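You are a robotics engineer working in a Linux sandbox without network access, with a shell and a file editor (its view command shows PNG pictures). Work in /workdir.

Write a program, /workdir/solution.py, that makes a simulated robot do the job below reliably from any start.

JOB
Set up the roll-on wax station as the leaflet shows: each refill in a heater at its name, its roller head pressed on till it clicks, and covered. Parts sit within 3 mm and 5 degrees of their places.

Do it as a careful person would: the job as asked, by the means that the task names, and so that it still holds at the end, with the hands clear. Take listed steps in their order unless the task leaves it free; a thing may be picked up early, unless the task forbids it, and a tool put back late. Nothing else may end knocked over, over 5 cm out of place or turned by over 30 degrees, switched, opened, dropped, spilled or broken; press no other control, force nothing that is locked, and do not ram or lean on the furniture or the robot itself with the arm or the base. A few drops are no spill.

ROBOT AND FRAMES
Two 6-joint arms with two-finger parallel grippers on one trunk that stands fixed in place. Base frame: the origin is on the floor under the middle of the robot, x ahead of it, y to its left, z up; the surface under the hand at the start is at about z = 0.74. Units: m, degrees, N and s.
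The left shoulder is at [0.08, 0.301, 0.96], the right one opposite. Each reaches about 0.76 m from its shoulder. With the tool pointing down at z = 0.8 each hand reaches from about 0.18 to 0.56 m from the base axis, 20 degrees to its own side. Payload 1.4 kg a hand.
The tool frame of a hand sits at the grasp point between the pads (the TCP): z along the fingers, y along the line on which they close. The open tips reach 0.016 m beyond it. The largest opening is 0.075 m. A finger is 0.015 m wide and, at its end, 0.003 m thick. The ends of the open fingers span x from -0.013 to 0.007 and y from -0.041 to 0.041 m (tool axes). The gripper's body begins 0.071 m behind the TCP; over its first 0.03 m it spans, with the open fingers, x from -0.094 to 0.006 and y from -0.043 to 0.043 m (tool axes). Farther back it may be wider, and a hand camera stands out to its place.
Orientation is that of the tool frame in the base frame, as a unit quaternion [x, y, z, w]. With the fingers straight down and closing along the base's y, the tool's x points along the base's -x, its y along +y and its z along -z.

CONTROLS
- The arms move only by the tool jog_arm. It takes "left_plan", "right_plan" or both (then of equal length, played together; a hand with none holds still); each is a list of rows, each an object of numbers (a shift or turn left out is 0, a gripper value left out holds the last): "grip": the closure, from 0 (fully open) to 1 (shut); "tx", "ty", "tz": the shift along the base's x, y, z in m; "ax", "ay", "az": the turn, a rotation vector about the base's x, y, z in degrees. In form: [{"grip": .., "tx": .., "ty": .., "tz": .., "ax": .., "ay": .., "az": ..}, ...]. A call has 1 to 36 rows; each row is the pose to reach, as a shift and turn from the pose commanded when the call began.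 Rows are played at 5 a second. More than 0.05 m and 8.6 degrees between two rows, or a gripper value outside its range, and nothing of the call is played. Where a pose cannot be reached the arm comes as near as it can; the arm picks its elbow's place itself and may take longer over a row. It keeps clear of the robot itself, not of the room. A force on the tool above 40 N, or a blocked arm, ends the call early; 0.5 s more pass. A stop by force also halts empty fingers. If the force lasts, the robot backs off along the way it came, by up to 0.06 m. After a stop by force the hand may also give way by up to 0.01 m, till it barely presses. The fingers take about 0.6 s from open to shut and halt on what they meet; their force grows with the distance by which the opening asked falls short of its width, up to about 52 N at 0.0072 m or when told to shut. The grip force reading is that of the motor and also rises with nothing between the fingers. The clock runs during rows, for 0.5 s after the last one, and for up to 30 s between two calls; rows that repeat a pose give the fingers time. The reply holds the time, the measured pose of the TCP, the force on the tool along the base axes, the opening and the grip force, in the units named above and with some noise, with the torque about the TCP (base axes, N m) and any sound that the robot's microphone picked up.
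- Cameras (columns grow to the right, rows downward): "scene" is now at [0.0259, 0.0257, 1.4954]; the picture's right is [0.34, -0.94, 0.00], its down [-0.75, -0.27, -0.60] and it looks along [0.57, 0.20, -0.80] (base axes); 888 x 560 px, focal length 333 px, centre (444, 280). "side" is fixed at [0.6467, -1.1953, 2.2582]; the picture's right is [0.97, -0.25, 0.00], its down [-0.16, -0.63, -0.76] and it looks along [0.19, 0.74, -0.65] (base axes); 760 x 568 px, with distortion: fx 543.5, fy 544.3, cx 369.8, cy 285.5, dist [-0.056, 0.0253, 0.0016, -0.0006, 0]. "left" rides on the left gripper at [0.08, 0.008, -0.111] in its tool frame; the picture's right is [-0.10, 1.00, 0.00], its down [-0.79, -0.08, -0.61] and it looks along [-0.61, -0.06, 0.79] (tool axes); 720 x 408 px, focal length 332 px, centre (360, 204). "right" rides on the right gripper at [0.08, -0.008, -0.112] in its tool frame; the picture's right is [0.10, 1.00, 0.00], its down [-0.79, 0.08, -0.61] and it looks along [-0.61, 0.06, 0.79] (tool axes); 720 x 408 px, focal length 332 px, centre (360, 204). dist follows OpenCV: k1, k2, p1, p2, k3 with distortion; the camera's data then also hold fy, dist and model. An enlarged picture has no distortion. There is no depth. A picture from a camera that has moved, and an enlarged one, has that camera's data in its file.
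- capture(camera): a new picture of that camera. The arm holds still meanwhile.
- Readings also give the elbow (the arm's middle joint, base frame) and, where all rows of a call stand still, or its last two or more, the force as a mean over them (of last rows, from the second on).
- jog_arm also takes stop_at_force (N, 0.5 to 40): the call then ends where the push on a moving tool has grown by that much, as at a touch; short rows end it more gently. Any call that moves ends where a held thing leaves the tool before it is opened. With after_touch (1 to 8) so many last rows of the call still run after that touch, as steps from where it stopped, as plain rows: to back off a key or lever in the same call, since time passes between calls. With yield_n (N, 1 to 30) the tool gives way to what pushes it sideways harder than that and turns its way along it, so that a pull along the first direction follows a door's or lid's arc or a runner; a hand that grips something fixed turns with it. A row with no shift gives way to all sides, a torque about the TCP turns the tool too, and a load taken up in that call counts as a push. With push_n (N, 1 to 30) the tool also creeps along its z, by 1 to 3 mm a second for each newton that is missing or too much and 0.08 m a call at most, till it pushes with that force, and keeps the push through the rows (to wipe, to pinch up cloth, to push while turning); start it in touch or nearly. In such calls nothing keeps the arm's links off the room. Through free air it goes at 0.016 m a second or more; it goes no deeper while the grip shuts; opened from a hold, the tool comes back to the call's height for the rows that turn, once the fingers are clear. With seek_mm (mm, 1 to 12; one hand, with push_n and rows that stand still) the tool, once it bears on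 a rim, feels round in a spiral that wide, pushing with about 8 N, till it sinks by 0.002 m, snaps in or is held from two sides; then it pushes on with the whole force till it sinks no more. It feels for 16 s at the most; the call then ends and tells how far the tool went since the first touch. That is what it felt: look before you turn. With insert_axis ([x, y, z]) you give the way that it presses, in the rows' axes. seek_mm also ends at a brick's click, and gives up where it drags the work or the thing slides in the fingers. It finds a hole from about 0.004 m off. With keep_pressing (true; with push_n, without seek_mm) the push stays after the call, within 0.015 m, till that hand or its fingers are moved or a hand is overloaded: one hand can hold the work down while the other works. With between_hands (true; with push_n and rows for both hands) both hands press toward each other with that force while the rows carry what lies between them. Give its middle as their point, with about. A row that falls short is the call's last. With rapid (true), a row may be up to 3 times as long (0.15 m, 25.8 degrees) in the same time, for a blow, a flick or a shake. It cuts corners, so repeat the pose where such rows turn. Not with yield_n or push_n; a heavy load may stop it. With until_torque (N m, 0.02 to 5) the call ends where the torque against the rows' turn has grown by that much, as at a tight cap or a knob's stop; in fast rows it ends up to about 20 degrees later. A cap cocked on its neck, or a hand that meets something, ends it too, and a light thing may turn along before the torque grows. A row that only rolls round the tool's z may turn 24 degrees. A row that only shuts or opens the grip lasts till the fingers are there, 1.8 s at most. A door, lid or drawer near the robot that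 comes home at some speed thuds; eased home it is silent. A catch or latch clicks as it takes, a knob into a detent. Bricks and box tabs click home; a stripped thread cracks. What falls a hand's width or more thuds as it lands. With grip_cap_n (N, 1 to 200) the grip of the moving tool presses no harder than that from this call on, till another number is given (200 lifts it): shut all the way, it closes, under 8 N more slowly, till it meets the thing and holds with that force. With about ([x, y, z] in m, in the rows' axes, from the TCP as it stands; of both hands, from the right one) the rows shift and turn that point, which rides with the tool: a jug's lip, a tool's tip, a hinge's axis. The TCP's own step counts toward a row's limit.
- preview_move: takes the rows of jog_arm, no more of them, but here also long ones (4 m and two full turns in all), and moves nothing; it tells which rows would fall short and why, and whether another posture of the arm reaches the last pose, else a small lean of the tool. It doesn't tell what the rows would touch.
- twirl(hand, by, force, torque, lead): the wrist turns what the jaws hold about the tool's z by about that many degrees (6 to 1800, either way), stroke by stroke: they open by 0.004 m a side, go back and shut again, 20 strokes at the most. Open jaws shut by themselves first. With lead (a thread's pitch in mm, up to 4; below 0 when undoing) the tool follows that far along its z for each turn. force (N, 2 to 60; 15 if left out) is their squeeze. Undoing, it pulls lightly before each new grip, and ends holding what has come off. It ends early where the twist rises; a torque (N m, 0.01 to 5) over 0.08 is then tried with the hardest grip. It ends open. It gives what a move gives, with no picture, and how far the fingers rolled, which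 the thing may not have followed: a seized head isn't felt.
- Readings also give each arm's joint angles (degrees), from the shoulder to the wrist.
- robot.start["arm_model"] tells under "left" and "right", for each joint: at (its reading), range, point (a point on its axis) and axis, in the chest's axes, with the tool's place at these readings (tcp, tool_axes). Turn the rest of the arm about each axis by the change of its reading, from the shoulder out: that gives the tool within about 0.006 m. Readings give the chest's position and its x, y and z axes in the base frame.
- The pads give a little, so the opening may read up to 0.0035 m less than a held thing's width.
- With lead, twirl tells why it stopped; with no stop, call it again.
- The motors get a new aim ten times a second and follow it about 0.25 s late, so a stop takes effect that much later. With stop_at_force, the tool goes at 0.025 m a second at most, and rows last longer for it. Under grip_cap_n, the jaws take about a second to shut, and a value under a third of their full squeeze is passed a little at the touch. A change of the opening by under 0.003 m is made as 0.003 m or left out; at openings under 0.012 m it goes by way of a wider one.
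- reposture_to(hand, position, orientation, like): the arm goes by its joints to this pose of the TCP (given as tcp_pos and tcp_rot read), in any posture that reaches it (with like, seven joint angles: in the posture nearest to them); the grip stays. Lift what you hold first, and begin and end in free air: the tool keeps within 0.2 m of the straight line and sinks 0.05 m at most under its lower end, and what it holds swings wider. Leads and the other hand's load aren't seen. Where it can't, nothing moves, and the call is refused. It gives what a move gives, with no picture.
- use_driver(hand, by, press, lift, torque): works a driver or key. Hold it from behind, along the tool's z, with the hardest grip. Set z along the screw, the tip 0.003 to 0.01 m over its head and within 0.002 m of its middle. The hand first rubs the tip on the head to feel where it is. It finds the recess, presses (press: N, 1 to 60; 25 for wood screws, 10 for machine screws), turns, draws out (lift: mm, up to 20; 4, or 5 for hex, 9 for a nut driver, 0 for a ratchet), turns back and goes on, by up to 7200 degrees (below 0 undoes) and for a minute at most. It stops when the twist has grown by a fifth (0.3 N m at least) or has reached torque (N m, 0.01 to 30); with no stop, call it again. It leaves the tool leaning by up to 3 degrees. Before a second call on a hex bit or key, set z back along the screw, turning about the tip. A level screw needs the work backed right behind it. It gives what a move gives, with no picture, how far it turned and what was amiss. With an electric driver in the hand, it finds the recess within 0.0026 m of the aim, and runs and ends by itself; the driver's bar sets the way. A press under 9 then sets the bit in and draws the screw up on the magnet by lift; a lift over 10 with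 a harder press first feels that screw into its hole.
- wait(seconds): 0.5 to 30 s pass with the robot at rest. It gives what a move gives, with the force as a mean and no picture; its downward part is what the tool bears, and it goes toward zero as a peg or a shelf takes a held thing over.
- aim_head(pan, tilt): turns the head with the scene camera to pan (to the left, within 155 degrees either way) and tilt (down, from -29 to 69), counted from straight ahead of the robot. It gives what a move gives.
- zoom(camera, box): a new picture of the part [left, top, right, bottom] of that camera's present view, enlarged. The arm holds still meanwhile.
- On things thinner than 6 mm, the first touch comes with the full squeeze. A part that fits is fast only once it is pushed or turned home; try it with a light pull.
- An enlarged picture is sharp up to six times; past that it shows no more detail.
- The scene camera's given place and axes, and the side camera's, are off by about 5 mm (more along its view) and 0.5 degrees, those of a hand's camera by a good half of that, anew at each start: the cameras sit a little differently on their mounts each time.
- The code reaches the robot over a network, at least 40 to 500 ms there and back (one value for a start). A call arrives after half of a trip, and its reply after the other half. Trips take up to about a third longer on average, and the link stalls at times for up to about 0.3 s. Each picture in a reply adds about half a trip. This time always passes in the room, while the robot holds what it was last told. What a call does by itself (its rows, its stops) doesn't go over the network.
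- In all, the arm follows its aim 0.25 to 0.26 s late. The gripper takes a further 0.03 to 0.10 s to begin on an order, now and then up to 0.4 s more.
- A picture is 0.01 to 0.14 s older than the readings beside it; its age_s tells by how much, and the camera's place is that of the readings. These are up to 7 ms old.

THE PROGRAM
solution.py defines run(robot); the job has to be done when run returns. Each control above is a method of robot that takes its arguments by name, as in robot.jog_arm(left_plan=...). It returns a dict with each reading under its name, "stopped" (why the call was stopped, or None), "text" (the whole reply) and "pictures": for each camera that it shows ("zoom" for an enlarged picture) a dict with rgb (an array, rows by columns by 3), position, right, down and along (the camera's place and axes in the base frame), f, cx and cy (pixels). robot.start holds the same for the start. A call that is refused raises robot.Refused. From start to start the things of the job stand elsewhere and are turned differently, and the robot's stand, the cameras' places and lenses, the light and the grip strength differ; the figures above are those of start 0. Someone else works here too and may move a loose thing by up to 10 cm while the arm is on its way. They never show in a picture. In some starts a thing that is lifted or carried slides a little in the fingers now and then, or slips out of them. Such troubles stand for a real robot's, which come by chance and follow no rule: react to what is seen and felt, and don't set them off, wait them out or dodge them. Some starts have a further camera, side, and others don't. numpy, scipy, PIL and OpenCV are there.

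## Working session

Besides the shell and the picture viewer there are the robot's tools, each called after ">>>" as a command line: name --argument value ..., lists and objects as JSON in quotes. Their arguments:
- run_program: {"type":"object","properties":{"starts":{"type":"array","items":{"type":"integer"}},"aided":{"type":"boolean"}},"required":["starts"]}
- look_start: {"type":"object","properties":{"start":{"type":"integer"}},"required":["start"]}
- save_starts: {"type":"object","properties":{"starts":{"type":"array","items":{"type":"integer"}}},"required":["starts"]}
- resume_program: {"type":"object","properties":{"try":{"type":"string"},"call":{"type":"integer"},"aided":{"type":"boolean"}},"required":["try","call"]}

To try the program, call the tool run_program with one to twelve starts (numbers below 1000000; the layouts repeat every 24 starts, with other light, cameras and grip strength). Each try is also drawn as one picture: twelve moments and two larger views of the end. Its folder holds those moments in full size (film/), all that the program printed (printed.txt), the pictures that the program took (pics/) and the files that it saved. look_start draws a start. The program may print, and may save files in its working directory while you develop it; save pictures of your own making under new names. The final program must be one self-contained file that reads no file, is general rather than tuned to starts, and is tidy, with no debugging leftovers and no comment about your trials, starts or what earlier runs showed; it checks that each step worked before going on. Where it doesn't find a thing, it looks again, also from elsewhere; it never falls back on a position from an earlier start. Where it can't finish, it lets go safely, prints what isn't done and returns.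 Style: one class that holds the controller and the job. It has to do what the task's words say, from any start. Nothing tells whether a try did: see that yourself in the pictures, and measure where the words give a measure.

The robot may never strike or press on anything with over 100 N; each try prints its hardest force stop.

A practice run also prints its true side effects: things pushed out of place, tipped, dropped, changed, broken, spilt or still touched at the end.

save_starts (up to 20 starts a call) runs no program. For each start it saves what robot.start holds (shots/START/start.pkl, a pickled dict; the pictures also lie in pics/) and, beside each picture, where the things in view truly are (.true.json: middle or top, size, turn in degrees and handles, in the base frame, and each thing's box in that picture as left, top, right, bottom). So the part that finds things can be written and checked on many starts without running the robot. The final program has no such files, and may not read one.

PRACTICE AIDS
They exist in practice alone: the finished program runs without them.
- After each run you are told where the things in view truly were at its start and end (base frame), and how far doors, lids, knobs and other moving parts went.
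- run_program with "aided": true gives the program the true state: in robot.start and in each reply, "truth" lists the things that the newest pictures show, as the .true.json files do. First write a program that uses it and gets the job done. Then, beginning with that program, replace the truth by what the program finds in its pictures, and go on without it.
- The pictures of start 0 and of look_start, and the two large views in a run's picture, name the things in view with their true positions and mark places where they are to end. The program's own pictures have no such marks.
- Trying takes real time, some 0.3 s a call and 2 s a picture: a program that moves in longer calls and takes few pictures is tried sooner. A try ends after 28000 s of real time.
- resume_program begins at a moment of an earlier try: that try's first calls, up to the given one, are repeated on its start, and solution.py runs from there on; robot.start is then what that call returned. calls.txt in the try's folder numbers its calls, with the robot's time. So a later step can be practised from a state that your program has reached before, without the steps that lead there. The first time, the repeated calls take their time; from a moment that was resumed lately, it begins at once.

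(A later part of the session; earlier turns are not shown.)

```bash
cd /workdir; cat src/e_seeing.py
```

```text
    # Seeing

    def photograph(self, arm, thing=None):
        """A picture from the hand's camera, enlarged around the thing if one is given."""
        if thing is None:
            data = self.robot.capture(camera=arm.name)["pictures"][arm.name]
        else:
            middle = apply(inv(self.where(arm.camera)) @ self.where(thing), thing.shape.middle[None])[0]
            half = arm.lens.size / 2 * np.clip((norm(thing.shape.half) + 0.03) / middle[2] * 2, 0.2, 1)
            centre = np.clip(project(arm.lens, middle), half, arm.lens.size - half)
            frame = np.r_[centre - half, centre + half].round().astype(int).tolist()
            data = self.robot.zoom(camera=arm.name, box=frame)["pictures"]["zoom"]
        self.take_reading(arm, camera_pose(data) @ inv(arm.mount))
        picture = make_picture(data)
        if len(arm.greys) < 3 and thing is None:
            lit = picture.tone[picture.tone[..., 0] > 4.6][::97]
            arm.greys.append(lit[norm(lit[:, 1:] - np.median(lit[:, 1:], 0), axis=1) < 0.1])
        picture.arm, picture.neutral = arm, np.median(np.vstack(arm.greys), 0)
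        picture.seen = []
        return picture

    def sight_test(self, arm, thing, view):
        """A test of which points around a thing with this view are hidden neither by other things nor by the arms."""
        back, second = inv(self.where(arm.camera)), self.other(arm)
        blockers = [(finger_model(round(each.opening, 3)).screens, back @ self.where(each)) for each in self.arms]
        middle = apply(view, thing.shape.middle[None])[0]
        for other in self.things:
            if other is not thing and other.kind != "board" and not other.lost:
                place = back @ self.where(other)
                theirs = apply(place, other.shape.middle[None])[0]
                sight = np.clip(theirs @ middle / (middle @ middle), 0, 1) * middle
                if norm(theirs - sight) < norm(thing.shape.half) + norm(other.shape.half):
                    blockers.append((other.shape.hulls, place))
        centres, radii = self.balls(second, second.joints, second.opening)
        centres, radii = apply(back, centres[radii > 0]), radii[radii > 0]
        return lambda points: unblocked(points, blockers) & past_balls(points, centres, radii)

    def fit(self, picture, thing, slack=0, leeway=None):
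        """Matches the thing where it is expected, give or take the slack."""
        view, slopes = self.relative(thing, picture.arm.camera)
        if apply(view, thing.shape.corners)[:, 2].min() < 0.02:
            return None
        share = thing.shape.roughness * MM / thing.shape.half[:2].mean()
        sight = view[:3, 3] @ view[:3, :3] + thing.shape.middle
        noise = self.wobble(thing, thing, thing.shape.roughness, np.degrees(1.1 * share))
        noise[:3, :3] += np.outer(sight, sight) * share ** 2
        if thing.parent is picture.arm and not np.any(slack):
            noise += self.wobble(thing, thing.parent, 0.1, (0.1, 4, 0.1))
        doubt = slopes @ (self.covariance + slack) @ slopes.T + noise
        fit = match(picture, thing.shape, view, doubt if leeway is None else leeway, view, doubt,
                    self.sight_test(picture.arm, thing, view))
        if fit:
            fit.noise, fit.slack = noise, slack
        return fit

    def accept(self, picture, thing, fit):
        self.covariance += fit.slack
        self.absorb(thing, picture.arm.camera, fit.view, fit.doubt, fit.noise)
        picture.seen.append(thing)
        thing.lost = False

    def slack(self, thing, arm):
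        """How far a thing may have been nudged or may have slid in the fingers, and the arm's camera may be off."""
        camera = self.widened(arm.slots[REMAINDER], np.diag(2 * ARM_DOUBT[REMAINDER]) ** 2)
        if thing.parent in self.arms:
            return self.widened(thing.slots, self.wobble(thing, thing.parent, (7, 0.5, 7), (1, 12, 1)))
        if thing.parent:
            return camera + self.tipping(thing) + self.widened(thing.slots, self.wobble(thing, thing, 0.5, 0.7))
        nudge = ((4, 4, 0.5), (0.1, 0.1, 2)) if thing.kind in FITTINGS else (4, (4, 4, 6))
        return camera + self.widened(thing.slots, self.wobble(thing, None, *nudge))

    def track(self, picture):
        """Updates all known things from the picture, and marks those that are not where they were."""
        low = self.where(picture.arm.camera)[2, 3] < TABLE + 0.12
        for thing in sorted(self.things, key=lambda each: -norm(each.shape.half)):
            large = thing.kind in FITTINGS
            fit = thing.kind != "leaflet" and not (large and low) and self.fit(picture, thing)
            if not fit or (fit.shown < 0.25 and (fit.support < 0.88 or fit.surprise > 3 or not thing.parent)):
                continue
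            if fit.shown > 0.3 + 0.1 * large and (fit.support < 0.88 or fit.surprise > 4):
                wider = self.fit(picture, thing, self.slack(thing, picture.arm))
                least = 0.82 if large or thing.parent is picture.arm else 0.72
                if wider and wider.support > max(least, fit.support + (0.06 if fit.surprise < 4.5 else -0.02)):
                    fit = wider
            if fit.support > 0.72 and fit.surprise < 5:
                self.accept(picture, thing, fit)
            elif fit.shown > 0.5 and fit.support < 0.5:
                thing.lost = True
        return picture

    def identify(self, picture, thing, places, colour):
        """The best match for the thing among these places and their lookalikes. The thing is put there."""
        shape, before, fits = thing.shape, thing.local, []
        loose = ((40, 40, 0.3), (0.05, 0.05, 30)) if thing.kind in FITTINGS else ((30, 30, 6), (9, 9, 20))

        def attempt(place):
            self.put(thing, None, place)
            fit = self.fit(picture, thing, self.widened(thing.slots, self.wobble(thing, None, *loose)),
                           self.wobble(thing, None, min(55 * norm(shape.half) + 1, 8), 3))
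            if fit and fit.surprise < 5:
                covered, fit.start = silhouette(picture, shape, fit.view) > 0, place
                if colour[covered].sum() > 0.15 * covered.sum() * fit.shown:
                    fits.append(fit)

        for place in places:
            attempt(place)
        best = max(fits, key=lambda fit: fit.merit, default=None)
        if best and shape.lookalikes:
            del fits[:]
            for lookalike in shape.lookalikes:
                attempt(self.where(picture.arm.camera) @ best.view @ lookalike)
            best = max(fits + [best], key=lambda fit: fit.support + 0.1 * fit.start[:3, 2] @ self.cover_axis)
        self.put(thing, None, best.start if best else before)
        return best

    def open_ground(self, picture, kind):
        """Marks the pixels where a thing of this kind may show: in the work area, and not behind something known."""
        camera = self.where(picture.arm.camera)
        pixels = np.moveaxis(np.mgrid[:picture.size[1]:4, :picture.size[0]:4][::-1], 0, -1)
        rays = np.dstack([pixels - picture.centre, np.full(pixels.shape[:2], picture.focal)]) / picture.focal
        sights = rays @ camera[:3, :3].T
        ground = camera[:3, 3] + sights * (camera[2, 3] - TABLE - 0.03) / np.maximum(-sights[..., 2:], 0.01)
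        free = (abs(ground[..., :2] - [0.5, 0]) < [0.3, 0.7]).all(-1) | (kind in FITTINGS)
        fingers = [(finger_model(round(picture.arm.opening, 3)).screens, inv(picture.arm.camera.local))]
        free &= unblocked(rays.reshape(-1, 3) * 0.3, fingers).reshape(free.shape)
        picture.open = cv2.resize(free.astype("u1"), tuple(picture.size), interpolation=cv2.INTER_NEAREST) > 0
        for thing in self.things:
            beneath = thing.kind == "board" or (thing.kind == "dock" and KINDS[kind][2] and kind != "board")
            if not beneath and not thing.lost:
                picture.open &= silhouette(picture, thing.shape, inv(camera) @ self.where(thing)) == 0

    def missing(self, kind):
        return KINDS[kind][1] - sum(thing.kind == kind for thing in self.things)

    def new_thing(self, kind):
        thing = self.spare.pop() if self.spare else self.new_node(None, np.eye(4), spread(1, 1))
        thing.kind, thing.shape, thing.lost, thing.penalty = kind, SHAPES[KINDS[kind][0]], False, np.zeros((2, 1))
        return thing

    def discover(self, picture, kinds):
        """Searches the picture for things of these kinds that are not yet known."""
        for kind in filter(self.missing, kinds):
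            colour, tried = colour_map(picture, KINDS[kind][2]), np.zeros(picture.size[::-1], "u1")
            for _ in range(8):
                thing = self.new_thing(kind)
                self.open_ground(picture, kind)
                if kind in FITTINGS:
                    found = more = self.spot_fitting(picture, thing, colour, tried)
                else:
                    found, more = self.spot_part(picture, thing, colour, tried)
                if not found:
                    self.spare.append(thing)
                if not more or not self.missing(kind):
                    break

    def spot_fitting(self, picture, thing, colour, tried):
        camera = self.where(picture.arm.camera)
        for other in self.find(thing.kind):
            tried |= silhouette(picture, other.shape, inv(camera) @ self.where(other)) * (other is not thing)
        colour, bounds = colour * picture.open * (tried == 0), FITTINGS[thing.kind]
        if thing.lost:
            (x, y), yaw = thing.local[:2, 3], np.degrees(untwist(thing.local)[5])
            bounds = Record(x=(x - 0.13, x + 0.13), y=(y - 0.13, y + 0.13), yaw=(yaw - 45, yaw + 45))
        places = scan(picture, camera, thing.shape, colour, bounds)
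        return self.adopt(picture, thing, self.identify(picture, thing, places, colour))

    def spot_part(self, picture, thing, colour, tried):
        """Tries the likeliest patch of colour, then an enlarged picture of it. Tells: found, and worth going on."""
        arm, camera = picture.arm, self.where(picture.arm.camera)
        size = picture.focal * norm(thing.shape.half) / (camera[2, 3] - TABLE) * 0.8
        scale = max(1, size / 10)
        patch, around, left = (cv2.resize(layer.astype("f4"), None, fx=1 / scale, fy=1 / scale,
                                          interpolation=cv2.INTER_AREA)
                               for layer in (colour * picture.open, colour, picture.open & (tried == 0)))
        mass = left * (cv2.GaussianBlur(patch, (0, 0), 0.4 * size / scale, borderType=cv2.BORDER_CONSTANT)
                       - 0.6 * cv2.GaussianBlur(around, (0, 0), 1.2 * size / scale))
        if mass.max() < 0.15:
            return False, False
        seed = (np.array(np.unravel_index(mass.argmax(), mass.shape)[::-1]) + 0.5) * scale
        cv2.circle(tried, seed.astype(int).tolist(), int(0.9 * size), 1, -1)
        fit = self.identify(picture, thing, self.places_under(picture, thing, colour, seed), colour * picture.open)
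        if not fit or fit.support < 0.7 or fit.shown < 0.55:
            return False, True
        shot = self.photograph(arm, thing)
        self.open_ground(shot, thing.kind)
        colour = colour_map(shot, KINDS[thing.kind][2])
        seed = project(shot, apply(fit.view, thing.shape.middle[None]))[0]
        places = [camera @ fit.view] + self.places_under(shot, thing, colour, seed)
        return self.adopt(shot, thing, self.identify(shot, thing, places, colour * shot.open)), True

    def places_under(self, picture, thing, colour, seed):
        """Where a part under the seed pixel may lie: on the table, or on the dock if that is behind it."""
        camera, floors = self.where(picture.arm.camera), [TABLE + 0.004]
        for dock in self.find("dock"):
            covered = silhouette(picture, dock.shape, inv(camera) @ dock.local)
            if covered[tuple(seed.clip(0, picture.size - 1).astype(int)[::-1])]:
                floors.append(TABLE + 2 * dock.shape.half[2])
        return [place for floor in floors
                for place in sweep(picture, camera, thing.shape, colour * picture.open, seed, floor)]

    def adopt(self, picture, thing, fit):
        """Takes a match for a thing if it is good enough and leaves the room of the others to them."""
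        if not fit:
            return False
        middle = apply(self.where(picture.arm.camera) @ fit.view, thing.shape.middle[None])[None]
        others = [(self.where(other) @ frame, half) for other in self.things for frame, half in other.shape.boxes
                  if (other.kind == "board") == (thing.kind == "board") and not other.lost]
        least = FITTINGS.get(thing.kind, Record(support=0.78, shown=0.7))
        self.note("adopt?", thing.kind, np.round(middle[0, 0] * 100), "%.2f %.2f c%.2f up%.1f" % (fit.support, fit.shown, fit.contrast, thing.local[2, 2]))  #D
        if (fit.support < least.support - 0.07 * thing.lost or fit.shown < least.shown - 0.4 * thing.lost
                or (fit.contrast < 0.33 and thing.kind not in FITTINGS) or (gaps_to(others, middle) < 0.005).any()):
            return False
        if thing not in self.things:
            self.things.append(thing)
        if thing.kind == "cover":
            self.cover_axis = UP
        self.accept(picture, thing, fit)
        return True

    def forget(self, thing):
        self.things.remove(thing)
        self.spare.append(thing)
        if thing.kind == "cover":
            self.cover_axis = thing.local[:3, 2]

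    def find(self, kind):
        return [thing for thing in self.things if thing.kind == kind]

    def look(self, arm, kinds):
        """Follows the known things in a new picture, drops those that have gone, and looks for these kinds."""
        picture = self.track(self.photograph(arm))
        for thing in list(self.things):
            if thing.lost and thing.parent is None and thing.kind != "dock":
                self.forget(thing)
        self.discover(picture, kinds)

    def calibrate_mount(self, arm):
        """Finds where the camera sits on the hand, from the fingertips in its first picture."""
        fingers = self.new_node(arm, np.eye(4), spread(0.6, 0.05), shape=finger_model(round(arm.opening, 3)))
        view, slopes = self.relative(fingers, arm.camera)
        doubt = slopes @ self.covariance @ slopes.T + spread(0.1, 0.01)
        data = self.robot.start["pictures"][arm.name]
        fit = match(make_picture(data), fingers.shape, view, doubt, view, doubt, lambda points: True)
        if fit and fit.support > 0.8:
            self.absorb(fingers, arm.camera, fit.view, fit.doubt, spread(0.1, 0.01))

    def dock_views(self, arm, point):
        """Pictures of the place where the dock is looked for, each from somewhere else."""
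        earlier = []
        self.park(self.other(arm))
        for step in ((-3, 0), (0, 0), (3, 0), (0, -8), (0, 8), (-3, 0), (0, -16), (0, 16), (0, 0)):
            if self.aim(arm, np.r_[point[:2] + np.array(step) / 100, TABLE], 0.45, earlier):
                yield self.photograph(arm)
        raise Setback("the dock is not to be seen")

    def meet_dock(self, arm):
        """Looks for the dock afresh. Both arms' first sight of it sets their readings right."""
        known = self.find("dock")
        for picture in self.dock_views(arm, known[0].local[:2, 3] if known else np.array([0.5, 0])):
            others, self.things = self.things, []
            self.discover(picture, ["dock"])
            found, self.things = self.things, others + self.things
            if found:
                if known:
                    self.assume(found[0], known[0], np.eye(4), spread(0.05, 0.02))
                    self.forget(found[0])
                return self.track(picture)

    def follow_dock(self, dock):
        """Finds a dock that has been moved, with all that stands in it."""
        before, riders = dock.local, sum(self.stacks, [])
        for picture in self.dock_views(self.arms[int(before[1, 3] < 0)], before[:2, 3]):
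            for thing in riders + [dock]:
                thing.lost = True
            self.open_ground(picture, "dock")
            for thing in riders:
                thing.lost = False
            if self.spot_fitting(picture, dock, colour_map(picture, None), np.zeros(picture.size[::-1], "u1")):
                return self.track(picture)
            self.put(dock, None, before)
            self.loosen(dock, self.wobble(dock, None, 3, (0.1, 0.1, 1)))

    def survey(self):
        """Looks over the table until everything is found."""
        for arm in self.arms:
            self.calibrate_mount(arm)
            self.park(arm)
        for arm in self.arms:
            self.discover(self.meet_dock(arm), FITTINGS)
            earlier = []
            if self.missing("leaflet") and self.aim(arm, (0.76, self.find("dock")[0].local[1, 3], 0.82), 0.62, earlier):
                self.look(arm, FITTINGS)
            for point, reach in (((0.5, 0.3 * arm.side, TABLE), 0.42), ((0.42, 0.3 * arm.side, TABLE), 0.36)):
                if self.aim(arm, point, reach, earlier):
                    self.look(arm, KINDS)
            self.park(arm)
        self.search([kind for kind in KINDS if kind != "leaflet"])

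    def search(self, kinds, near=None):
        """Looks from ever new places until these things are found, first around a point if one is given."""
        points = [(0.4, 0.2), (0.58, 0.3), (0.4, 0.42), (0.55, 0.12), (0.4, -0.2), (0.55, -0.35), (0.38, -0.42),
                  (0.38, 0), (0.62, -0.1), (0.6, 0.48), (0.45, -0.55)]
        if near is None:
            family = [self.where(thing)[:2, 3] for thing in self.things if thing.parent is None
                      and any(self.missing(kind) and kind.split()[-1] in thing.kind for kind in kinds)]
            near = np.mean(family or [(0.5, 0)], 0)
        earlier, self.searching = [], True
        for point in [near[:2]] * 2 + sorted(points, key=lambda point: norm(point - near[:2])) * 2:
            if not any(map(self.missing, kinds)):
                break
            arm = self.arms[int(point[1] < -0.02)]
            self.park(self.other(arm))
            if any(self.aim(arm, (*point, TABLE + 0.02), reach, earlier) for reach in (0.34, 0.42)):
                self.look(arm, KINDS)
        self.searching = False
```

```bash
cd /workdir; cat src/f_motion.py src/g_plan.py
```

```text
    # Moving

    def call(self, control, **arguments):
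        """Uses a control and takes in its readings."""
        try:
            reply = getattr(self.robot, control)(**arguments)
        except self.robot.Refused as refusal:
            raise Setback(f"the robot refused: {refusal}") from refusal
        self.clicked |= any(sound in str(reply.get("heard")) for sound in ("snap", "click"))
        for arm in self.arms:
            if f"{arm.name}_tcp_pos" in reply:
                self.take_reading(arm, self.read_tool(arm.name, reply))
                arm.opening, arm.angles = reply[f"{arm.name}_gripper_width"], reply[f"{arm.name}_joint angles"]
        return reply

    @staticmethod
    def read_tool(hand, reply):
        return pose(Rotation.from_quat(reply[f"{hand}_tcp_rot"]).as_matrix(), reply[f"{hand}_tcp_pos"])

    def take_reading(self, arm, tool):
        joints = inverse(inv(arm.base) @ tool)[0]
        kept = np.exp(-abs(joints - arm.joints).max() / radians(15))
        slots = arm.slots[REMAINDER]
        arm.error[REMAINDER] *= kept
        self.covariance[slots] *= kept
        self.covariance[:, slots] *= kept
        self.covariance[slots, slots] += (1 - kept ** 2) * ARM_DOUBT[REMAINDER] ** 2
        arm.joints = joints

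    def solve(self, arm, tool):
        """The readings at which the true tool has that pose, and their distance from the limits."""
        joints, margin = inverse(inv(arm.base @ twist(arm.error[-6:])) @ tool)
        joints = joints - deviation(joints, 0, arm.error)
        return joints, np.minimum(margin, np.minimum(joints - LOWEST, HIGHEST - joints).min(-1))

    def play(self, arm, commands, opening=None, **options):
        """Plays joint commands as rows, with more rows where the steps would be too long; then sets the opening."""
        path = np.vstack([arm.command, commands])
        while True:
            steps = offset(forward(path[1:]), forward(path[:-1]))
            long = np.flatnonzero((norm(steps[:, :3], axis=1) > 0.048) | (norm(steps[:, 3:], axis=1) > radians(8.3)))
            if not len(long):
                break
            path = np.insert(path, long + 1, (path[long] + path[long + 1]) / 2, 0)
        for first in range(1, len(path), 35):
            batch = path[first:first + 35]
            rows = [dict(zip(("tx", "ty", "tz", "ax", "ay", "az"), np.r_[row[:3], np.degrees(row[3:])].tolist()))
                    for row in offset(forward(batch), forward(arm.command))]
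            if opening is not None and first + 35 >= len(path):
                rows.append(dict(rows[-1], grip=float(np.clip(1 - opening / OPENING, 0, 1))))
            reply = self.call("jog_arm", **{f"{arm.name}_plan": rows}, **options)
            self.played(arm, path[first - 1:first + 35], reply)  #D
            arm.command = batch[-1]
            for each in self.arms if reply["stopped"] else ():
                each.command = each.joints.copy()
            arm.adrift |= bool(reply["stopped"]) or "out of reach" in reply["text"]
            if arm.load and ("left the tool" in (reply["stopped"] or "") or arm.opening < arm.held_width - 0.006):
                part = self.unload(arm)
                part.lost = True
                raise Setback(f"the {part.kind} has slipped from the fingers")
            if reply["stopped"]:
                raise Setback(f"the {arm.name} arm was {reply['stopped']}")
        return reply

    def anchor(self, arm):
        """Sends an arm that was stopped to where it is, so that its commanded pose is known again."""
        if arm.adrift:
            self.play(self.other(arm), [self.other(arm).joints])
            joints, tool = arm.joints, arm.base @ forward(arm.joints)
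            reply = self.call("reposture_to", hand=arm.name, position=tool[:3, 3].tolist(), like=list(arm.angles),
                              orientation=Rotation.from_matrix(tool[:3, :3]).as_quat().tolist())
            self.note("anchored", np.degrees(arm.joints - joints), reply["text"][:60])  #D
            arm.adrift = bool(reply["stopped"])
            arm.command = (arm.joints if arm.adrift else joints).copy()

    def unload(self, arm):
        """Takes what the hand held to stay where it is."""
        part, arm.load = arm.load, None
        self.detach(part)
        return part

    def detach(self, part):
        self.put(part, None, self.where(part))
        self.loosen(part, self.wobble(part, None, 3, 3))

    def follow(self, arm, path, start=None, **options):
        """Leads the joints along a path, each with the head start that its friction takes."""
        lead, commands = np.clip((arm.command - arm.joints) / FRICTION, -1, 1), []
        last = arm.joints if start is None else start
        for joints in path:
            lead = np.clip(lead + (joints - last) / radians(0.1), -1, 1)
            commands.append(joints + lead * FRICTION)
            last = joints
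        return self.play(arm, commands, **options)

    def balls(self, arm, joints, opening):
        """Centres and radii of balls that cover the arm and its hand."""
        links = frames(joints + deviation(joints, 0, arm.error))
        base, hand = arm.base @ twist(arm.error[-6:]), hand_balls(round(opening, 3))
        centres, radii = arm_balls(links)
        return apply(base, np.concatenate([apply(links[-1], hand[:, :3]), centres], -2)), np.r_[hand[:, 3], radii]

    def floors(self):
        """The table and the boards, as boxes: (pose of the middle, half the size)."""
        return [TABLE_TOP] + [(board.local @ frame, half) for board in self.find("board")
                              for frame, half in board.shape.boxes]

    def obstacles(self, without=()):
        """Everything else to keep clear of, as boxes."""
        boxes = ROOM + [UNSEEN_PARTS] * self.searching + [UNSEEN_LEAFLET] * self.missing("leaflet")
        for thing in self.things:
            if thing not in without and thing.parent not in self.arms and thing.kind != "board":
                place = self.where(thing)
                boxes = boxes + [(place @ frame, half) for frame, half in thing.shape.boxes]
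        return boxes

    def clearance(self, arm, joints, opening, boxes, planned=False):
        """For each of these postures, now or as planned for later, the gaps to the floors, the arms and each box."""
        centres, radii = self.balls(arm, joints, opening)
        floors = self.floors()
        gaps = gaps_to(floors + boxes, centres, radii)
        if arm.load and not planned:
            skins = apply(self.true_tool(arm, joints) @ arm.load.local, arm.load.shape.skin)
            gaps = np.minimum(gaps, gaps_to(floors + boxes, skins))
        camera = centres[:, len(hand_balls(0)) - 1, None]
        own = (norm(camera - centres[:, -12:-3], axis=-1) - radii[-12:-3]).min(1) - 0.02
        other = self.other(arm)
        theirs, their_radii = self.balls(other, other.rest if planned else other.joints, other.opening)
        near = norm(centres[:, radii > 0.012, None] - theirs[their_radii > 0.012], axis=-1)
        near = (near - their_radii[their_radii > 0.012]).min((1, 2)) - 0.08
        return np.c_[gaps[:, :len(floors)].min(1), own, near, gaps[:, len(floors):]]

    def route(self, arm, goal):
        """A free path of the joints to the goal, raised at its ends where need be, or None."""
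        boxes, ends = self.obstacles(), np.array([arm.joints, goal])
        gaps = self.clearance(arm, ends, arm.opening, boxes)
        lifted = ends
        for height in (0.02, 0.04, 0.06):
            joints, margin = inverse(shift(0, 0, height) @ forward(ends))
            lifted = np.where(margin[:, None] > 0, joints, lifted)
        raised = [ends, lifted] + [lifted + radians([0, -back, fold, 0, 0, 0])
                                   for back, fold in ((7, 0), (16, 0), (28, 5), (42, 20))]
        best, least = None, 0.02
        for first, second in sorted(np.ndindex(6, 6), key=sum):
            corners = np.array([ends[0], raised[min(first, 1)][0], raised[first][0], raised[second][1],
                                raised[min(second, 1)][1], goal]).clip(LOWEST + 0.01, HIGHEST - 0.01)
            path = np.concatenate([np.linspace(a, b, 12) for a, b in zip(corners, corners[1:])])
            steps = offset(forward(path[1:]), forward(path[:-1]))
            way = np.r_[0, np.cumsum(np.maximum(norm(steps[:, :3], axis=1), norm(steps[:, 3:], axis=1) * 0.3))]
            share = np.linspace(0, 1, int(way[-1] / 0.03) + 3)[1:]
            share = way[-1] * share - min(way[-1], 0.3) * 0.11 * np.sin(2 * np.pi * share)
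            path = np.transpose([np.interp(share, way, column) for column in path.T])
            needed = np.minimum(gaps[0] + 0.1 * share[:, None], gaps[1] + 0.1 * (way[-1] - share[:, None]))
            found = self.clearance(arm, path, arm.opening, boxes)
            short = (np.minimum(needed, 0.03) - 0.005 - found).max()
            if short <= 0:
                return path
            if short < least and (found > np.minimum(gaps.min(0), 0.006) - 2 * MM).all():
                best, least = path, short
        return best

    def travel(self, arm, goal, **options):
        path = self.route(arm, goal)
        if path is None:
            raise Setback(f"the {arm.name} arm finds no free way")
        self.follow(arm, path, **options)

    def park(self, arm):
        if abs(arm.joints - arm.rest).max() > radians(6):
            self.travel(arm, arm.rest)

    def aim(self, arm, point, reach, earlier, slant=0):
        """Takes the hand's camera to a free place above the point, away from the earlier ones, and adds it to them."""
        around, steep, spin = np.reshape(np.meshgrid(radians(np.arange(0, 360, 20)), radians([12, 24, 36, 48, 58]),
                                                     radians(np.arange(0, 360, 20))), (3, -1))
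        cameras = (pose(place=point) @ turn(2, around) @ turn(1, steep) @ shift(0, 0, reach) @ DOWN @ turn(2, spin)
                   @ turn(0, radians(-16)))
        joints, margin = self.solve(arm, cameras @ inv(arm.camera.local))
        cost = abs(steep - radians(slant)) + 0.25 * abs(joints - arm.joints).max(1) + 0.2 * abs(joints[:, 4:]).sum(1)
        for place in earlier:
            cost += 1.5 * np.exp(-(norm(cameras[:, :3, 3] - place, axis=1) / (0.45 * reach)) ** 2)
        usable = np.flatnonzero(margin > radians(4))
        if len(usable):
            usable = usable[self.clearance(arm, joints[usable], arm.opening, self.obstacles()).min(1) > 0.035]
        for choice in usable[np.argsort(cost[usable])][:8]:
            path = self.route(arm, joints[choice])
            if path is not None:
                self.follow(arm, path, opening=None if arm.load else 0.004)
                earlier.append(self.where(arm.camera)[:3, 3])
                return True
        return False

    def glide(self, arm, tools, step=0.012, **options):
        """Moves the true tool in straight lines through these poses."""
        path, last = [], self.true_tool(arm, arm.joints)
        for tool in tools:
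            motion = offset(tool, last)
            count = int(max(norm(motion[:3]), norm(motion[3:]) * 0.2) / step) + 1
            path.append(between(last, tool, np.arange(1, count + 1) / count))
            last = tool
        joints, margin = self.solve(arm, np.concatenate(path))
        if margin.min() < radians(-4):
            raise Setback(f"the {arm.name} arm does not reach")
        return self.follow(arm, joints, **options)

    def lift(self, arm, height):
        """Raises the tool straight up as far as the arm reaches, and the rest of that height from the shoulder."""
        tools = shift(0, 0, np.linspace(0, height, 9)[1:]) @ self.where(arm)
        reached = np.cumprod(self.solve(arm, tools)[1] > 0.01).sum()
        if reached:
            self.glide(arm, [tools[reached - 1]])
        if reached < 6:
            self.follow(arm, arm.joints - np.outer(np.arange(1, 9 - reached) * height / 4, np.eye(6)[1]))

    def lift_clear(self, arm):
        """Raises what the hand holds until it is free of all that it stood in."""
        heights = np.arange(0.05, 0.14, 0.02)
        skins = apply(shift(0, 0, heights) @ self.where(arm.load), arm.load.shape.skin)
        self.lift(arm, heights[np.argmax(gaps_to(self.obstacles(), skins).min(1).clip(None, 0.008))])

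    def settle(self, arm, tool, tolerance, point=(0, 0, 0), tries=4):
        """Works off what friction has left of the way, till the point of the tool is within the tolerance."""
        for _ in range(tries):
            miss = apply(tool, np.array([point])) - apply(self.where(arm), np.array([point]))
            if (abs(miss) < np.array(tolerance) * MM).all():
                break
            wanted, margin = self.solve(arm, tool)
            error, lag = wanted - arm.joints, arm.command - arm.joints
            if margin < radians(-4) or norm(miss) > 0.025:
                raise Setback(f"the {arm.name} arm does not reach")
            push = np.where(error * lag > 0, np.maximum(abs(lag), FRICTION), FRICTION)
            self.play(arm, [np.where(abs(error) > radians(0.12), wanted + np.sign(error) * push, arm.command)])

    def grip(self, arm, opening, squeeze=200):
        return self.play(arm, [arm.command], opening=opening, grip_cap_n=squeeze)

    # Planning

    def strain(self, arm, tools, opening, boxes, lenient=False):
        """How awkward each of these tool poses is for want of reach or room; infinite where it cannot be taken."""
        joints, margin = self.solve(arm, tools)
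        least_margin, least_gap = (radians(-4), -4 * MM) if lenient else (radians(1.5), 0)
        cost = np.full(len(tools), np.inf)
        lowest = (apply(tools, hand_balls(0)[:, :3])[..., 2] - hand_balls(0)[:, 3]).min(1)
        possible = np.flatnonzero((margin > least_margin) & (lowest > TABLE - 2 * MM))
        for first in range(0, len(possible), 200):
            some = possible[first:first + 200]
            gaps = self.clearance(arm, joints[some], opening, boxes, planned=True)
            gap, reach = gaps[:, 1:].min(1), np.degrees(margin[some])
            value = 0.1 * joints[some, 4] ** 2
            for left, wanted, weight in ((reach, 15, 1), (reach, 5, 4), (gap, 0.02, 1), (gap, 0.006, 4)):
                value += weight * np.maximum(1 - left / wanted, 0) ** 2
            cost[some] = np.where((gap > least_gap) & (gaps[:, 0] > -2 * MM), value, np.inf)
        return cost

    def rate(self, arm, kind, places, boxes, lift=0.05, spare=0.014):
        """The cost of each grasp of such a part at each of these places, with the fingers opened by the spare."""
        holds = grasps(kind)
        tools = places[:, None] @ holds.tools
        cost = np.full(tools.shape[:2], np.inf)
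        usable = (tools[..., 2, 2] < 0.3) & (abs(tools[..., 2, 1]) < 0.4)
        usable[usable] = self.solve(arm, shift(0, 0, lift) @ tools[usable])[1] > radians(2)
        for width in np.unique(holds.widths):
            some = usable & (holds.widths == width)
            cost[some] = self.strain(arm, tools[some], min(width + spare, OPENING), boxes)
        return cost + 0.4 * np.arccos(-tools[..., 2, 2].clip(-1, 1)) ** 2 + 2 * abs(tools[..., 2, 1])

    def table_grasps(self, part, places):
        """For both arms, the cost of each grasp of the part at each of these places on the table."""
        return np.array([self.rate(arm, part.kind, places, self.obstacles([part])) for arm in self.arms])

    def free_spots(self, part):
        """Level places amid the boards and the dock where the part can be set down."""
        others = [thing for thing in self.things if thing is not part and thing.parent is None]
        grid = np.stack(np.meshgrid(np.arange(0.3, 0.6, 0.01), np.arange(-0.5, 0.5, 0.01), [TABLE]), -1).reshape(-1, 3)
        ground = np.vstack([apply(thing.local, thing.shape.corners) for thing in others
                            if thing.kind in ("board", "dock")])
        outline, radius = hull(ground[:, :2]), norm(part.shape.half[:2])
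        level = (grid[:, :2] @ outline[:, :2].T + outline[:, 2]).max(1) < -0.01
        for board in self.find("board"):
            beyond = (abs(apply(inv(board.local), grid)) - board.shape.half)[:, :2].max(1)
            level &= (abs(beyond) > radius + 0.006) & ((beyond > 0) | (grid[:, 0] < board.local[0, 3] - 0.005))
            grid[beyond < 0, 2] += 2 * board.shape.half[2]
        boxes = [(thing.local @ frame, half) for thing in others if thing.kind != "board"
                 for frame, half in thing.shape.boxes]
        grid = grid[level]
        room = gaps_to(boxes, grid[:, None] + 0.01 * UP).min(1)
        merit = np.where(room > radius + 0.02, np.minimum(room, 0.11) - 0.1 * abs(grid[:, 1]), -1)
        spots = []
        while len(spots) < 7 and merit.max(initial=-1) > -1:
            spots.append(grid[merit.argmax()])
            merit[norm(grid - spots[-1], axis=1) < 0.08] = -1
        return spots

    def stagings(self, part):
        """Poses in which the part can be let go on the table, and the index of the pose in which each ends."""
        shape, leans = part.shape, [np.eye(4)]
        if shape.half[2] < shape.half[0]:
            leans += [turn(axis, radians(lean)) for axis in range(1 + bool(part.parent)) for lean in (-28, -14, 14, 28)]
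        ways = [(turn(2, yaw) @ lean, -count) for yaw in radians(np.arange(0, 180, 30))
                for count, lean in enumerate(leans)]
        ways += [(turn(2, yaw) @ turn(0, radians(108 if "head" in part.kind else 90)), 0)
                 for yaw in radians(np.arange(0, 360, 45))]
        places = [pose(place=spot) @ shift(0, 0, -apply(way, shape.corners - shape.middle)[:, 2].min()) @ way
                  @ pose(place=-shape.middle) for spot in self.free_spots(part) for way, _ in ways]
        return np.reshape(places, (-1, 4, 4)), np.arange(len(places)) + np.resize([end for _, end in ways], len(places))

    def first_grasps(self, part):
        """For both arms, the cost of each grasp of the part where it is now."""
        if part.parent is None:
            sunk = -gaps_to(self.floors(), apply(part.local, part.shape.corners)[None]).min()
            return self.table_grasps(part, shift(0, 0, [max(sunk, 0)]) @ part.local)[:, 0] + part.penalty
        apart = grasp_distances(part.kind, inv(part.local))
        return np.array([np.where((apart == apart.min()) & (arm is part.parent), 0, np.inf) for arm in self.arms])

    def last_grasps(self, seat, more_boxes=()):
        """For both arms, the cost of each grasp with which a part is led in by the best corner and let go."""
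        how, home, holds = seat.how, self.where(seat.parent) @ seat.local, grasps(seat.kind)
        ways = home @ np.array([entry(seat.parent.kind, corner).poses[::7] for corner in CORNERS])
        loose = [part for part in self.find(seat.kind) if not part.parent]
        around, every = (self.obstacles(loose + touched) + list(more_boxes) for touched in ([seat.parent], []))
        costs = []
        for arm in self.arms:
            leading = self.rate(arm, seat.kind, ways.reshape(-1, 4, 4), around, 0, 0).reshape(*ways.shape[:2], -1)
            ending = self.rate(arm, seat.kind, home @ shift(0, 0, [how.drop * MM]), every,
                               (how.depth - how.drop + 25) * MM)
            costs.append((leading.max(1).min(0) + ending[0]) / 2)
        tilt = np.arccos(-holds.tools[:, 2, 2].clip(-1, 1))
        costs += 1.2 * tilt ** 2 + 10 * np.maximum(tilt - 1.35, 0) + 2.5 * np.maximum(holds.tools[:, 2, 0], 0) ** 3
        return costs + 0.2 * (holds.widths > holds.widths.min())

    def plan(self, parts, seat):
        """The best next step that brings one of the parts to the seat: straight there, or by way of the table."""
        holds, goal = grasps(seat.kind), self.where(seat.parent) @ seat.local
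        finish = self.last_grasps(seat) + seat.penalty
        starts = [self.first_grasps(part) for part in parts]
        direct = finish[:, None] + sum(2 * arm.misses for arm in self.arms if arm.load)
        steps = [self.cheapest(part, start, direct, goal[None], True) for part, start in zip(parts, starts)]
        detour = 1.5 + 0.7 * seat.detours
        for part, start in zip(parts, starts):
            if min(step.cost for step in steps) < 1.5 + detour + 2 * (len(steps) > len(parts)):
                break
            places, ends = self.stagings(part)
            if len(places):
                tables, onward = self.table_grasps(part, places), finish
                for _ in range(3):
                    rest = (tables + np.minimum(onward, onward[:, holds.twins])[:, None]).min((0, 2))[ends]
                    rest = rest.clip(None, 40 if part.parent else np.inf)
                    putting = tables + rest[:, None] + detour
                    onward = np.minimum(finish, putting.min(1))
                steps.append(self.cheapest(part, start, putting, places, False))
        step = min(steps, key=lambda each: each.cost)
        if not np.isfinite(step.cost):
            raise Setback(f"no grasp brings the {seat.kind} to its place")
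        return step

    def cheapest(self, part, starts, ends, places, final):
        holds = grasps(part.kind)
        total = starts[:, None] + np.array([ends, ends[..., holds.twins]])
        twin, hand, place, grasp = np.unravel_index(total.argmin(), total.shape)
        return Record(part=part, arm=self.arms[hand], cost=total.min(), grasp=holds.tools[grasp],
                      width=holds.widths[grasp], flip=turn(2, np.pi * twin), place=places[place], final=final)
```

```bash
cd /workdir; cat src/h_job.py src/i_insert.py src/j_run.py
```

```text
    # Handling

    def go_above(self, arm, tools, **options):
        """Travels to the first of these poses that can be reached with room to spare."""
        self.park(self.other(arm))
        if arm.adrift:
            self.park(arm)
            with suppress(Setback):
                self.anchor(arm)
        joints, margin = self.solve(arm, np.array(tools))
        gaps = self.clearance(arm, joints, options.get("opening") or arm.opening, self.obstacles()).min(1)
        usable = np.flatnonzero((margin > radians(1)) & (gaps > 0))
        for choice in sorted(usable, key=lambda each: gaps[each] < 0.008):
            path = self.route(arm, joints[choice])
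            if path is not None:
                return self.follow(arm, path, **options)
        raise Setback(f"the {arm.name} arm finds no free way")

    def watch(self, arm, *things):
        """Looks from where the hand is, and makes sure that none of these things has gone."""
        self.track(self.photograph(arm))
        for thing in things:
            if thing.lost:
                raise Setback(f"the {thing.kind} is not where it was")

    def oversee(self, arm, part):
        """Looks at a part near this arm's hand from the other one, which is parked in view of the dock."""
        if part is arm.load:
            self.loosen(part, self.wobble(part, arm, (0.4, 0.1, 0.4), (0.2, 1.5, 0.2)))
        return self.track(self.photograph(self.other(arm), part))

    def pick(self, step):
        arm, part = step.arm, step.part
        tool, opening = self.where(part) @ step.grasp, min(step.width + 0.018, OPENING)
        back = unit(UP - tool[:3, 2])
        self.go_above(arm, [pose(place=way * far) @ tool for far in (0.07, 0.05, 0.09) for way in (back, UP)],
                      opening=OPENING, grip_cap_n=200)
        self.loosen(part, self.wobble(part, None, (1.5, 1.5, 0.5), (1, 1, 2)))
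        self.watch(arm, part)
        self.glide(arm, [shift(0, 0, 0.022) @ self.where(part) @ step.grasp], opening=opening)
        self.watch(arm, part)
        tool = self.where(part) @ step.grasp
        self.settle(arm, shift(0, 0, 0.022) @ tool, (2, 2, 8))
        self.glide(arm, [tool], step=0.007)
        self.watch(arm, part)
        self.settle(arm, self.where(part) @ step.grasp, (2.5, 2.5, 1.5))
        self.grip(arm, 0, look_up(GRIPS, part.kind)[1])
        astray = untwist(inv(self.where(arm)) @ self.where(part) @ step.grasp)
        self.note("grasp", astray[:3] / MM, np.degrees(astray[3:]), arm.opening / MM)  #D
        if abs(arm.opening + 0.0015 - step.width) > 0.005:
            part.lost = True
            raise Setback(f"the fingers did not close on the {part.kind}")
        self.put(part, arm, twist(astray * [1, 0, 1, 0, 1, 0]) @ inv(step.grasp))
        self.loosen(part, self.wobble(part, arm, (1.5, 0.6, 1.5), (1, 1.2, 1)))
        arm.load, arm.held_width, arm.misses = part, arm.opening, 0
        self.lift_clear(arm)
        self.watch(arm)

    def let_go(self, arm):
        """Takes the push off the hand, opens the fingers and draws them up clear of what they held."""
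        clear = 0.05
        if arm.load:
            part = self.unload(arm)
            fingers = apply(self.where(arm), hand_balls(0)[:20, :3])
            clear = apply(part.local, part.shape.corners)[:, 2].max() - fingers[:, 2].min() + 0.03
        eased = arm.joints + np.clip(arm.command - arm.joints, -1.5 * FRICTION, 1.5 * FRICTION)
        self.play(arm, [eased] * 2, opening=arm.opening + 0.016)
        self.lift(arm, clear)

    def set_down(self, step):
        arm, part = step.arm, step.part
        place = step.place @ step.flip
        self.go_above(arm, [shift(0, 0, far) @ place @ inv(part.local) for far in (0.05, 0.035)])
        self.watch(arm)
        tool = shift(0, 0, -MM) @ place @ inv(part.local)
        self.glide(arm, [shift(0, 0, 0.012) @ tool])
        self.glide(arm, [tool], step=0.005)
        self.settle(arm, tool, (9, 9, 3), tries=1)
        self.let_go(arm)
        self.forget(part)
        self.search([part.kind], place[:3, 3])

    def bear(self, arm, tools, forces, point):
        """Leads the tool through these poses; the soft joints turn their head start into the forces at its point."""
        joints = self.solve(arm, tools)[0]
        links = frames(joints)
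        give = 1 / STIFFNESS + arm.error[6:12]
        path = joints + give * torques(links, links[-1][..., :3, :] @ np.r_[point, 1], forces)
        return self.follow(arm, path[1:], path[0])

    def insert(self, step, seat):
        """Leads the held part to its seat, trying corner after corner, and lets it go there."""
        arm, part, how = step.arm, step.part, seat.how

        def tools(poses):
            return self.where(seat.parent) @ seat.local @ poses @ step.flip @ inv(part.local)

        def upright(height):
            return tools(shift(0, 0, np.array(height) * MM))

        self.go_above(arm, upright(how.depth + np.array([35, 25, 18])))
        self.watch(arm, seat.parent)
        self.oversee(arm, part)
        self.foot("hover", part, seat, step)  #D
        ways, tried = [entry(seat.parent.kind, corner) for corner in CORNERS], np.zeros(len(CORNERS))
        for _ in range(3):
            boxes = self.obstacles([seat.parent])
            costs = tried + [self.strain(arm, tools(way.poses), arm.opening, boxes, True).max() for way in ways]
            if np.isinf(costs.min()):
                raise Setback(f"there is no room to lead the {part.kind} in")
            way = ways[costs.argmin()]
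            tried[costs.argmin()] += 1.5
            self.glide(arm, [tools(shift(0, 0, 2 * MM) @ way.poses[0])])
            self.watch(arm, seat.parent)
            self.oversee(arm, part)
            self.settle(arm, tools(way.poses[0]), (1.2, 1.2, 5), part.local[:3, 3])
            self.foot(f"ready {costs} {way.poses[0][:2, 2] * 57}", part, seat, step)  #D
            self.bear(arm, tools(way.poses), way.forces @ self.where(seat.parent)[:3, :3].T, part.local[:3, 3])
            if how.push:
                forces = np.interp(np.arange(12), [0, 5, 8, 11], [2, how.push, how.push, 2])
                self.bear(arm, upright([0] * 12), np.outer(-forces, UP), part.local[:3, 3])
            self.foot("blind", part, seat, step)  #D
            if seat.parent.parent:
                self.covariance += self.tipping(seat.parent)
            self.watch(arm)
            self.oversee(arm, part)
            self.foot("straight", part, seat, step)  #D
            if self.astray(part, seat)[2] < how.entered:
                break
            self.lift(arm, (how.depth + 16 - self.astray(part, seat)[2]) * MM)
            self.straighten()
            self.oversee(arm, part)
        else:
            raise Setback(f"the {part.kind} does not go in")
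        if not how.push:
            self.glide(arm, [upright(how.drop - 2)], step=0.008)
            self.foot("down", part, seat, step)  #D
        self.let_go(arm)

    def astray(self, part, seat):
        """How far the part's middle is from where it belongs, in mm along the seat's axes."""
        place = inv(self.where(seat.parent) @ seat.local) @ self.where(part)
        return (apply(place, part.shape.middle[None])[0] - part.shape.middle) / MM

    def upright_pose(self, head):
        """The pose of a head that may be cocked, set upright about the top of its roller."""
        top = shift(0, 0, 0.029)
        return pose((self.where(head.parent) @ head.home)[:3, :3], (self.where(head) @ top)[:3, 3]) @ inv(top)

    def best_pressings(self, head):
        """For both arms, the cost of each way to press on the head, its force and the direction of that."""
        place = self.upright_pose(head)
        tools = place @ pressings()
        directions = unit(np.clip(pressings()[:, :3, 2] * (0.2, 0.2, 0), -0.1, 0.1) - UP) @ place[:3, :3].T
        forces = np.array([strength(self.solve(arm, tools)[0], FINGERTIP, directions) for arm in self.arms])
        costs = [self.strain(arm, tools, ASTRIDE, self.obstacles([head]))
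                 + self.strain(arm, shift(0, 0, 0.015) @ tools, ASTRIDE, []) for arm in self.arms]
        costs += 0.5 * np.maximum(FIRM_PUSH - forces, 0) + 2 * np.arccos(-tools[:, 2, 2].clip(-1, 1)) ** 2
        return costs + 3 * tools[:, 2, 1] ** 2, np.minimum(forces, FIRM_PUSH), directions

    def press(self, head, seat):
        """Presses a head that sits on the neck with the fingertips, ever harder till it clicks or they slide."""
        costs, forces, directions = self.best_pressings(head)
        costs += seat.pressed
        hand, way = np.unravel_index(costs.argmin(), costs.shape)
        if np.isinf(costs.min()):
            raise Setback(f"no hand gets at the {head.kind}")
        arm, pressing = self.arms[hand], pressings()[way]
        self.note("pressing", arm.name, costs.min(), forces[hand, way], np.degrees(np.arccos(-pressing[2, 2])), np.degrees(np.arcsin(pressing[2, 1])))  #D
        seat.pressed = seat.pressed + np.outer([each is arm for each in self.arms],
                                               np.exp(-(offset(pressings(), pressing) ** 2).sum(1) / 0.03))

        def tool(height):
            return shift(0, 0, height * MM) @ self.upright_pose(head) @ pressing

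        def push(first, last):
            each = np.linspace(first, last, 4)[[0, 1, 2, 3, 3, 3]]
            self.bear(arm, np.array([tool(-1)] * 6), np.outer(each, directions[way]), FINGERTIP)
            self.note("   push %.0f" % last, (inv(tool(0)) @ self.where(arm))[:3, 3] / MM, np.degrees(arm.command - arm.joints), arm.opening / MM, self.truth_of(head))  #D

        self.go_above(arm, [tool(far) for far in (35, 25, 15)], opening=ASTRIDE, grip_cap_n=200)
        self.watch(arm, head)
        self.glide(arm, [tool(8)])
        self.watch(arm, head)
        self.settle(arm, tool(6), (1.2, 1.2, 4), FINGERTIP)
        self.note("   ready", (inv(tool(0)) @ self.where(arm))[:3, 3] / MM)  #D
        self.glide(arm, [tool(-1)], step=0.003)
        force = 0
        while force < forces[hand, way] and (force < 12 or not self.clicked):
            last, force = force, min(force + 4, forces[hand, way])
            push(last, force)
            if norm((inv(tool(0)) @ self.where(arm))[:3, 3] * (1, 1, 0.6)) > 0.0095:
                break
        push(force, 0)
        self.lift(arm, 0.04)
    # The job

    def seat_in(self, bay):
        """The next place to fill in a bay, or None if it is full."""
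        stack = self.stacks[bay]
        if len(stack) == len(STACKS[bay]):
            return None
        kind = STACKS[bay][len(stack)]
        parent, spot = (stack[-1], (0, 0)) if stack else (self.find("dock")[0], (BAYS[bay] * MM, 6 * MM))
        how = look_up(FITS, parent.kind)
        seat = self.seats.setdefault((bay, kind), Record(bay=bay, kind=kind, how=how, local=shift(*spot, how.seat * MM),
                                                         penalty=0, pressed=0, detours=0, setbacks=0))
        seat.parent = parent
        return seat

    def open_seat(self):
        """The next place to fill: layer by layer and the far bay first, unless the near bay's part would bar it."""
        bays = sorted(range(3), key=lambda each: -self.find("dock")[0].local[0, 0] * BAYS[each])
        seat, far = self.seat_in(min(bays, key=lambda each: len(self.stacks[each]))), self.seat_in(bays[0])
        if far and seat.bay == bays[-1]:
            home = self.where(seat.parent) @ seat.local
            boxes = [(home @ frame, half) for frame, half in SHAPES[KINDS[seat.kind][0]].boxes]
            if self.last_grasps(far, boxes).min() > self.last_grasps(far).min() + 3:
                return far
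        return seat

    def inspect(self, thing, arm=None, wanted=lambda: True):
        """Looks closely at a thing, from up to three sides till it is as wanted. Tells whether it was seen."""
        middle, earlier, seen = apply(self.where(thing), thing.shape.middle[None])[0], [], False
        arm = arm or self.arms[int(middle[1] < 0)]
        self.park(self.other(arm))
        for slant in (45, 30, 45):
            if any(self.aim(arm, middle, reach + norm(thing.shape.half), earlier, slant) for reach in (0.24, 0.32)):
                self.track(self.photograph(arm))
                seen |= thing in self.track(self.photograph(arm, thing)).seen
                if seen and wanted():
                    break
        thing.lost = not seen
        return seen

    def sits(self, part, seat, arm, height):
        """Looks whether a part that no hand touches is over its seat, and less than that height above it."""
        def as_wanted():
            astray = self.astray(part, seat)
            self.note("   sits?", astray, np.degrees(part.local[:2, 2]), self.truth_of(part))  #D
            return norm(astray[:2]) < 5 and -4 < astray[2] < height and norm(part.local[:2, 2]) < radians(8)

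        self.loosen(part, self.wobble(part, part, (1, 1, 3), 2))
        return (part in self.oversee(arm, part).seen and as_wanted()
                or self.inspect(part, arm, as_wanted) and as_wanted())

    def confirm(self, part, seat, arm, flip=np.eye(4)):
        """Makes sure that a part that has left the hand is home, and presses a head; else it counts as loose again."""
        part.home = seat.local @ flip
        self.straighten()
        self.put(part, seat.parent, part.home @ shift(0, 0, 0.003 * ("head" in part.kind)))
        done = self.sits(part, seat, arm, seat.how.placed)
        if done and "head" in part.kind:
            for _ in range(3):
                try:
                    self.press(part, seat)
                except Setback:
                    self.note("PRESS TROUBLE", sys.exc_info()[1], loud=True)  #D
                    self.recover()
                done = self.clicked or self.sits(part, seat, arm, 0.7)
                if done or part.lost:
                    break
        if not done:
            self.detach(part)
            raise Setback(f"the {part.kind} does not sit in its place")
        part.lost = False
        self.stacks[seat.bay].append(part)

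    def refresh(self):
        """Finds again what was not where it had been."""
        dock = self.find("dock")[0]
        self.straighten()
        if any(thing.lost for thing in sum(self.stacks, [dock])) and not self.inspect(dock):
            self.follow_dock(dock)
        for stack in self.stacks:
            while stack and stack[-1].lost and not self.inspect(stack[-1]):
                self.detach(stack.pop())
            for part in stack:
                part.lost = False
        for thing in list(self.things):
            if thing.lost and thing.parent is None and thing in self.things:
                self.forget(thing)
                self.search([thing.kind] * (thing.kind not in FITTINGS), thing.local[:3, 3])

    def advance(self, seat):
        """Takes one part one step toward the seat."""
        self.clicked = False
        if not self.at_hand(seat.kind):
            if seat.setbacks % 2 == 0:
                self.things.append(self.new_thing(seat.kind))
                return self.confirm(self.things[-1], seat, self.arms[0])
            self.search([seat.kind])
            if not self.at_hand(seat.kind):
                raise Setback(f"no {seat.kind} is to be found")
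        step = self.plan(self.at_hand(seat.kind), seat)
        alike = np.outer([arm is step.arm for arm in self.arms], np.exp(-grasp_distances(seat.kind, step.grasp) ** 2))
        try:
            if not step.arm.load:
                self.pick(step)
        except Setback:
            step.part.penalty = step.part.penalty + alike
            raise
        if not step.final:
            seat.detours += 1
            return self.set_down(step)
        seat.penalty = seat.penalty + alike + alike[:, grasps(seat.kind).twins]
        step.arm.misses += 1
        try:
            self.insert(step, seat)
        except Setback as trouble:
            self.note("TROUBLE", trouble, loud=True)  #D
            if self.clicked and step.arm.load:
                self.let_go(step.arm)
            if step.arm.load or norm(self.astray(step.part, seat)[:2]) > 15:
                raise trouble
            self.recover()
        self.confirm(step.part, seat, step.arm, step.flip)

    def at_hand(self, kind):
        """The part that a hand holds, or else the loose parts of this kind."""
        return [arm.load for arm in self.arms if arm.load] or [part for part in self.find(kind) if not part.parent]

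    def recover(self):
        """Brings the hands clear after a setback."""
        self.searching = False
        for arm in self.arms:
            with suppress(Setback):
                if arm.load:
                    self.lift_clear(arm)
                elif abs(arm.joints - arm.rest).max() > radians(6):
                    self.let_go(arm)

    def put_away(self, arm):
        """Sets down what the hand holds, wherever there is room."""
        part = arm.load
        if part:
            places = self.stagings(part)[0]
            costs = self.table_grasps(part, places)
            step = len(places) and self.cheapest(part, self.first_grasps(part), costs, places, False)
            if not step or np.isinf(step.cost):
                raise Setback(f"there is no room to set the {part.kind} down")
            self.set_down(step)

    def assemble(self):
        """Fills seat after seat, and looks the stacks over at the end."""
        checked = False
        for _ in range(MOST_STEPS):
            seat = None
            try:
                self.refresh()
                seat = self.open_seat()
                if not any(arm.load and not (seat and arm.load.kind == seat.kind) for arm in self.arms):
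                    if seat:
                        checked = False
                        self.advance(seat)
                    elif checked:
                        return
                    else:
                        checked = all([self.inspect(stack[-1]) for stack in self.stacks])
                else:
                    self.put_away(self.arms[self.arms[0].load is None])
            except Setback as trouble:
                self.note("SETBACK", trouble, loud=True)  #D
                self.recover()
                if seat:
                    seat.setbacks += 1
                    if seat.setbacks > MOST_SETBACKS:
                        raise
        raise Setback("too many steps went wrong")

    def run(self):
        try:
            self.survey()
            self.assemble()
        except Setback as trouble:
            print(f"Stopped, since {trouble}.")
        for arm in self.arms:
            for action in (self.put_away, self.park):
                with suppress(Setback):
                    action(arm)
        for stack, kinds in zip(self.stacks, STACKS):
            if len(stack) < len(kinds):
                print(f"Not done at the {kinds[1].split()[0]} bay: {', '.join(kinds[len(stack):])}.")


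def run(robot):
    WaxStation(robot).run()
```

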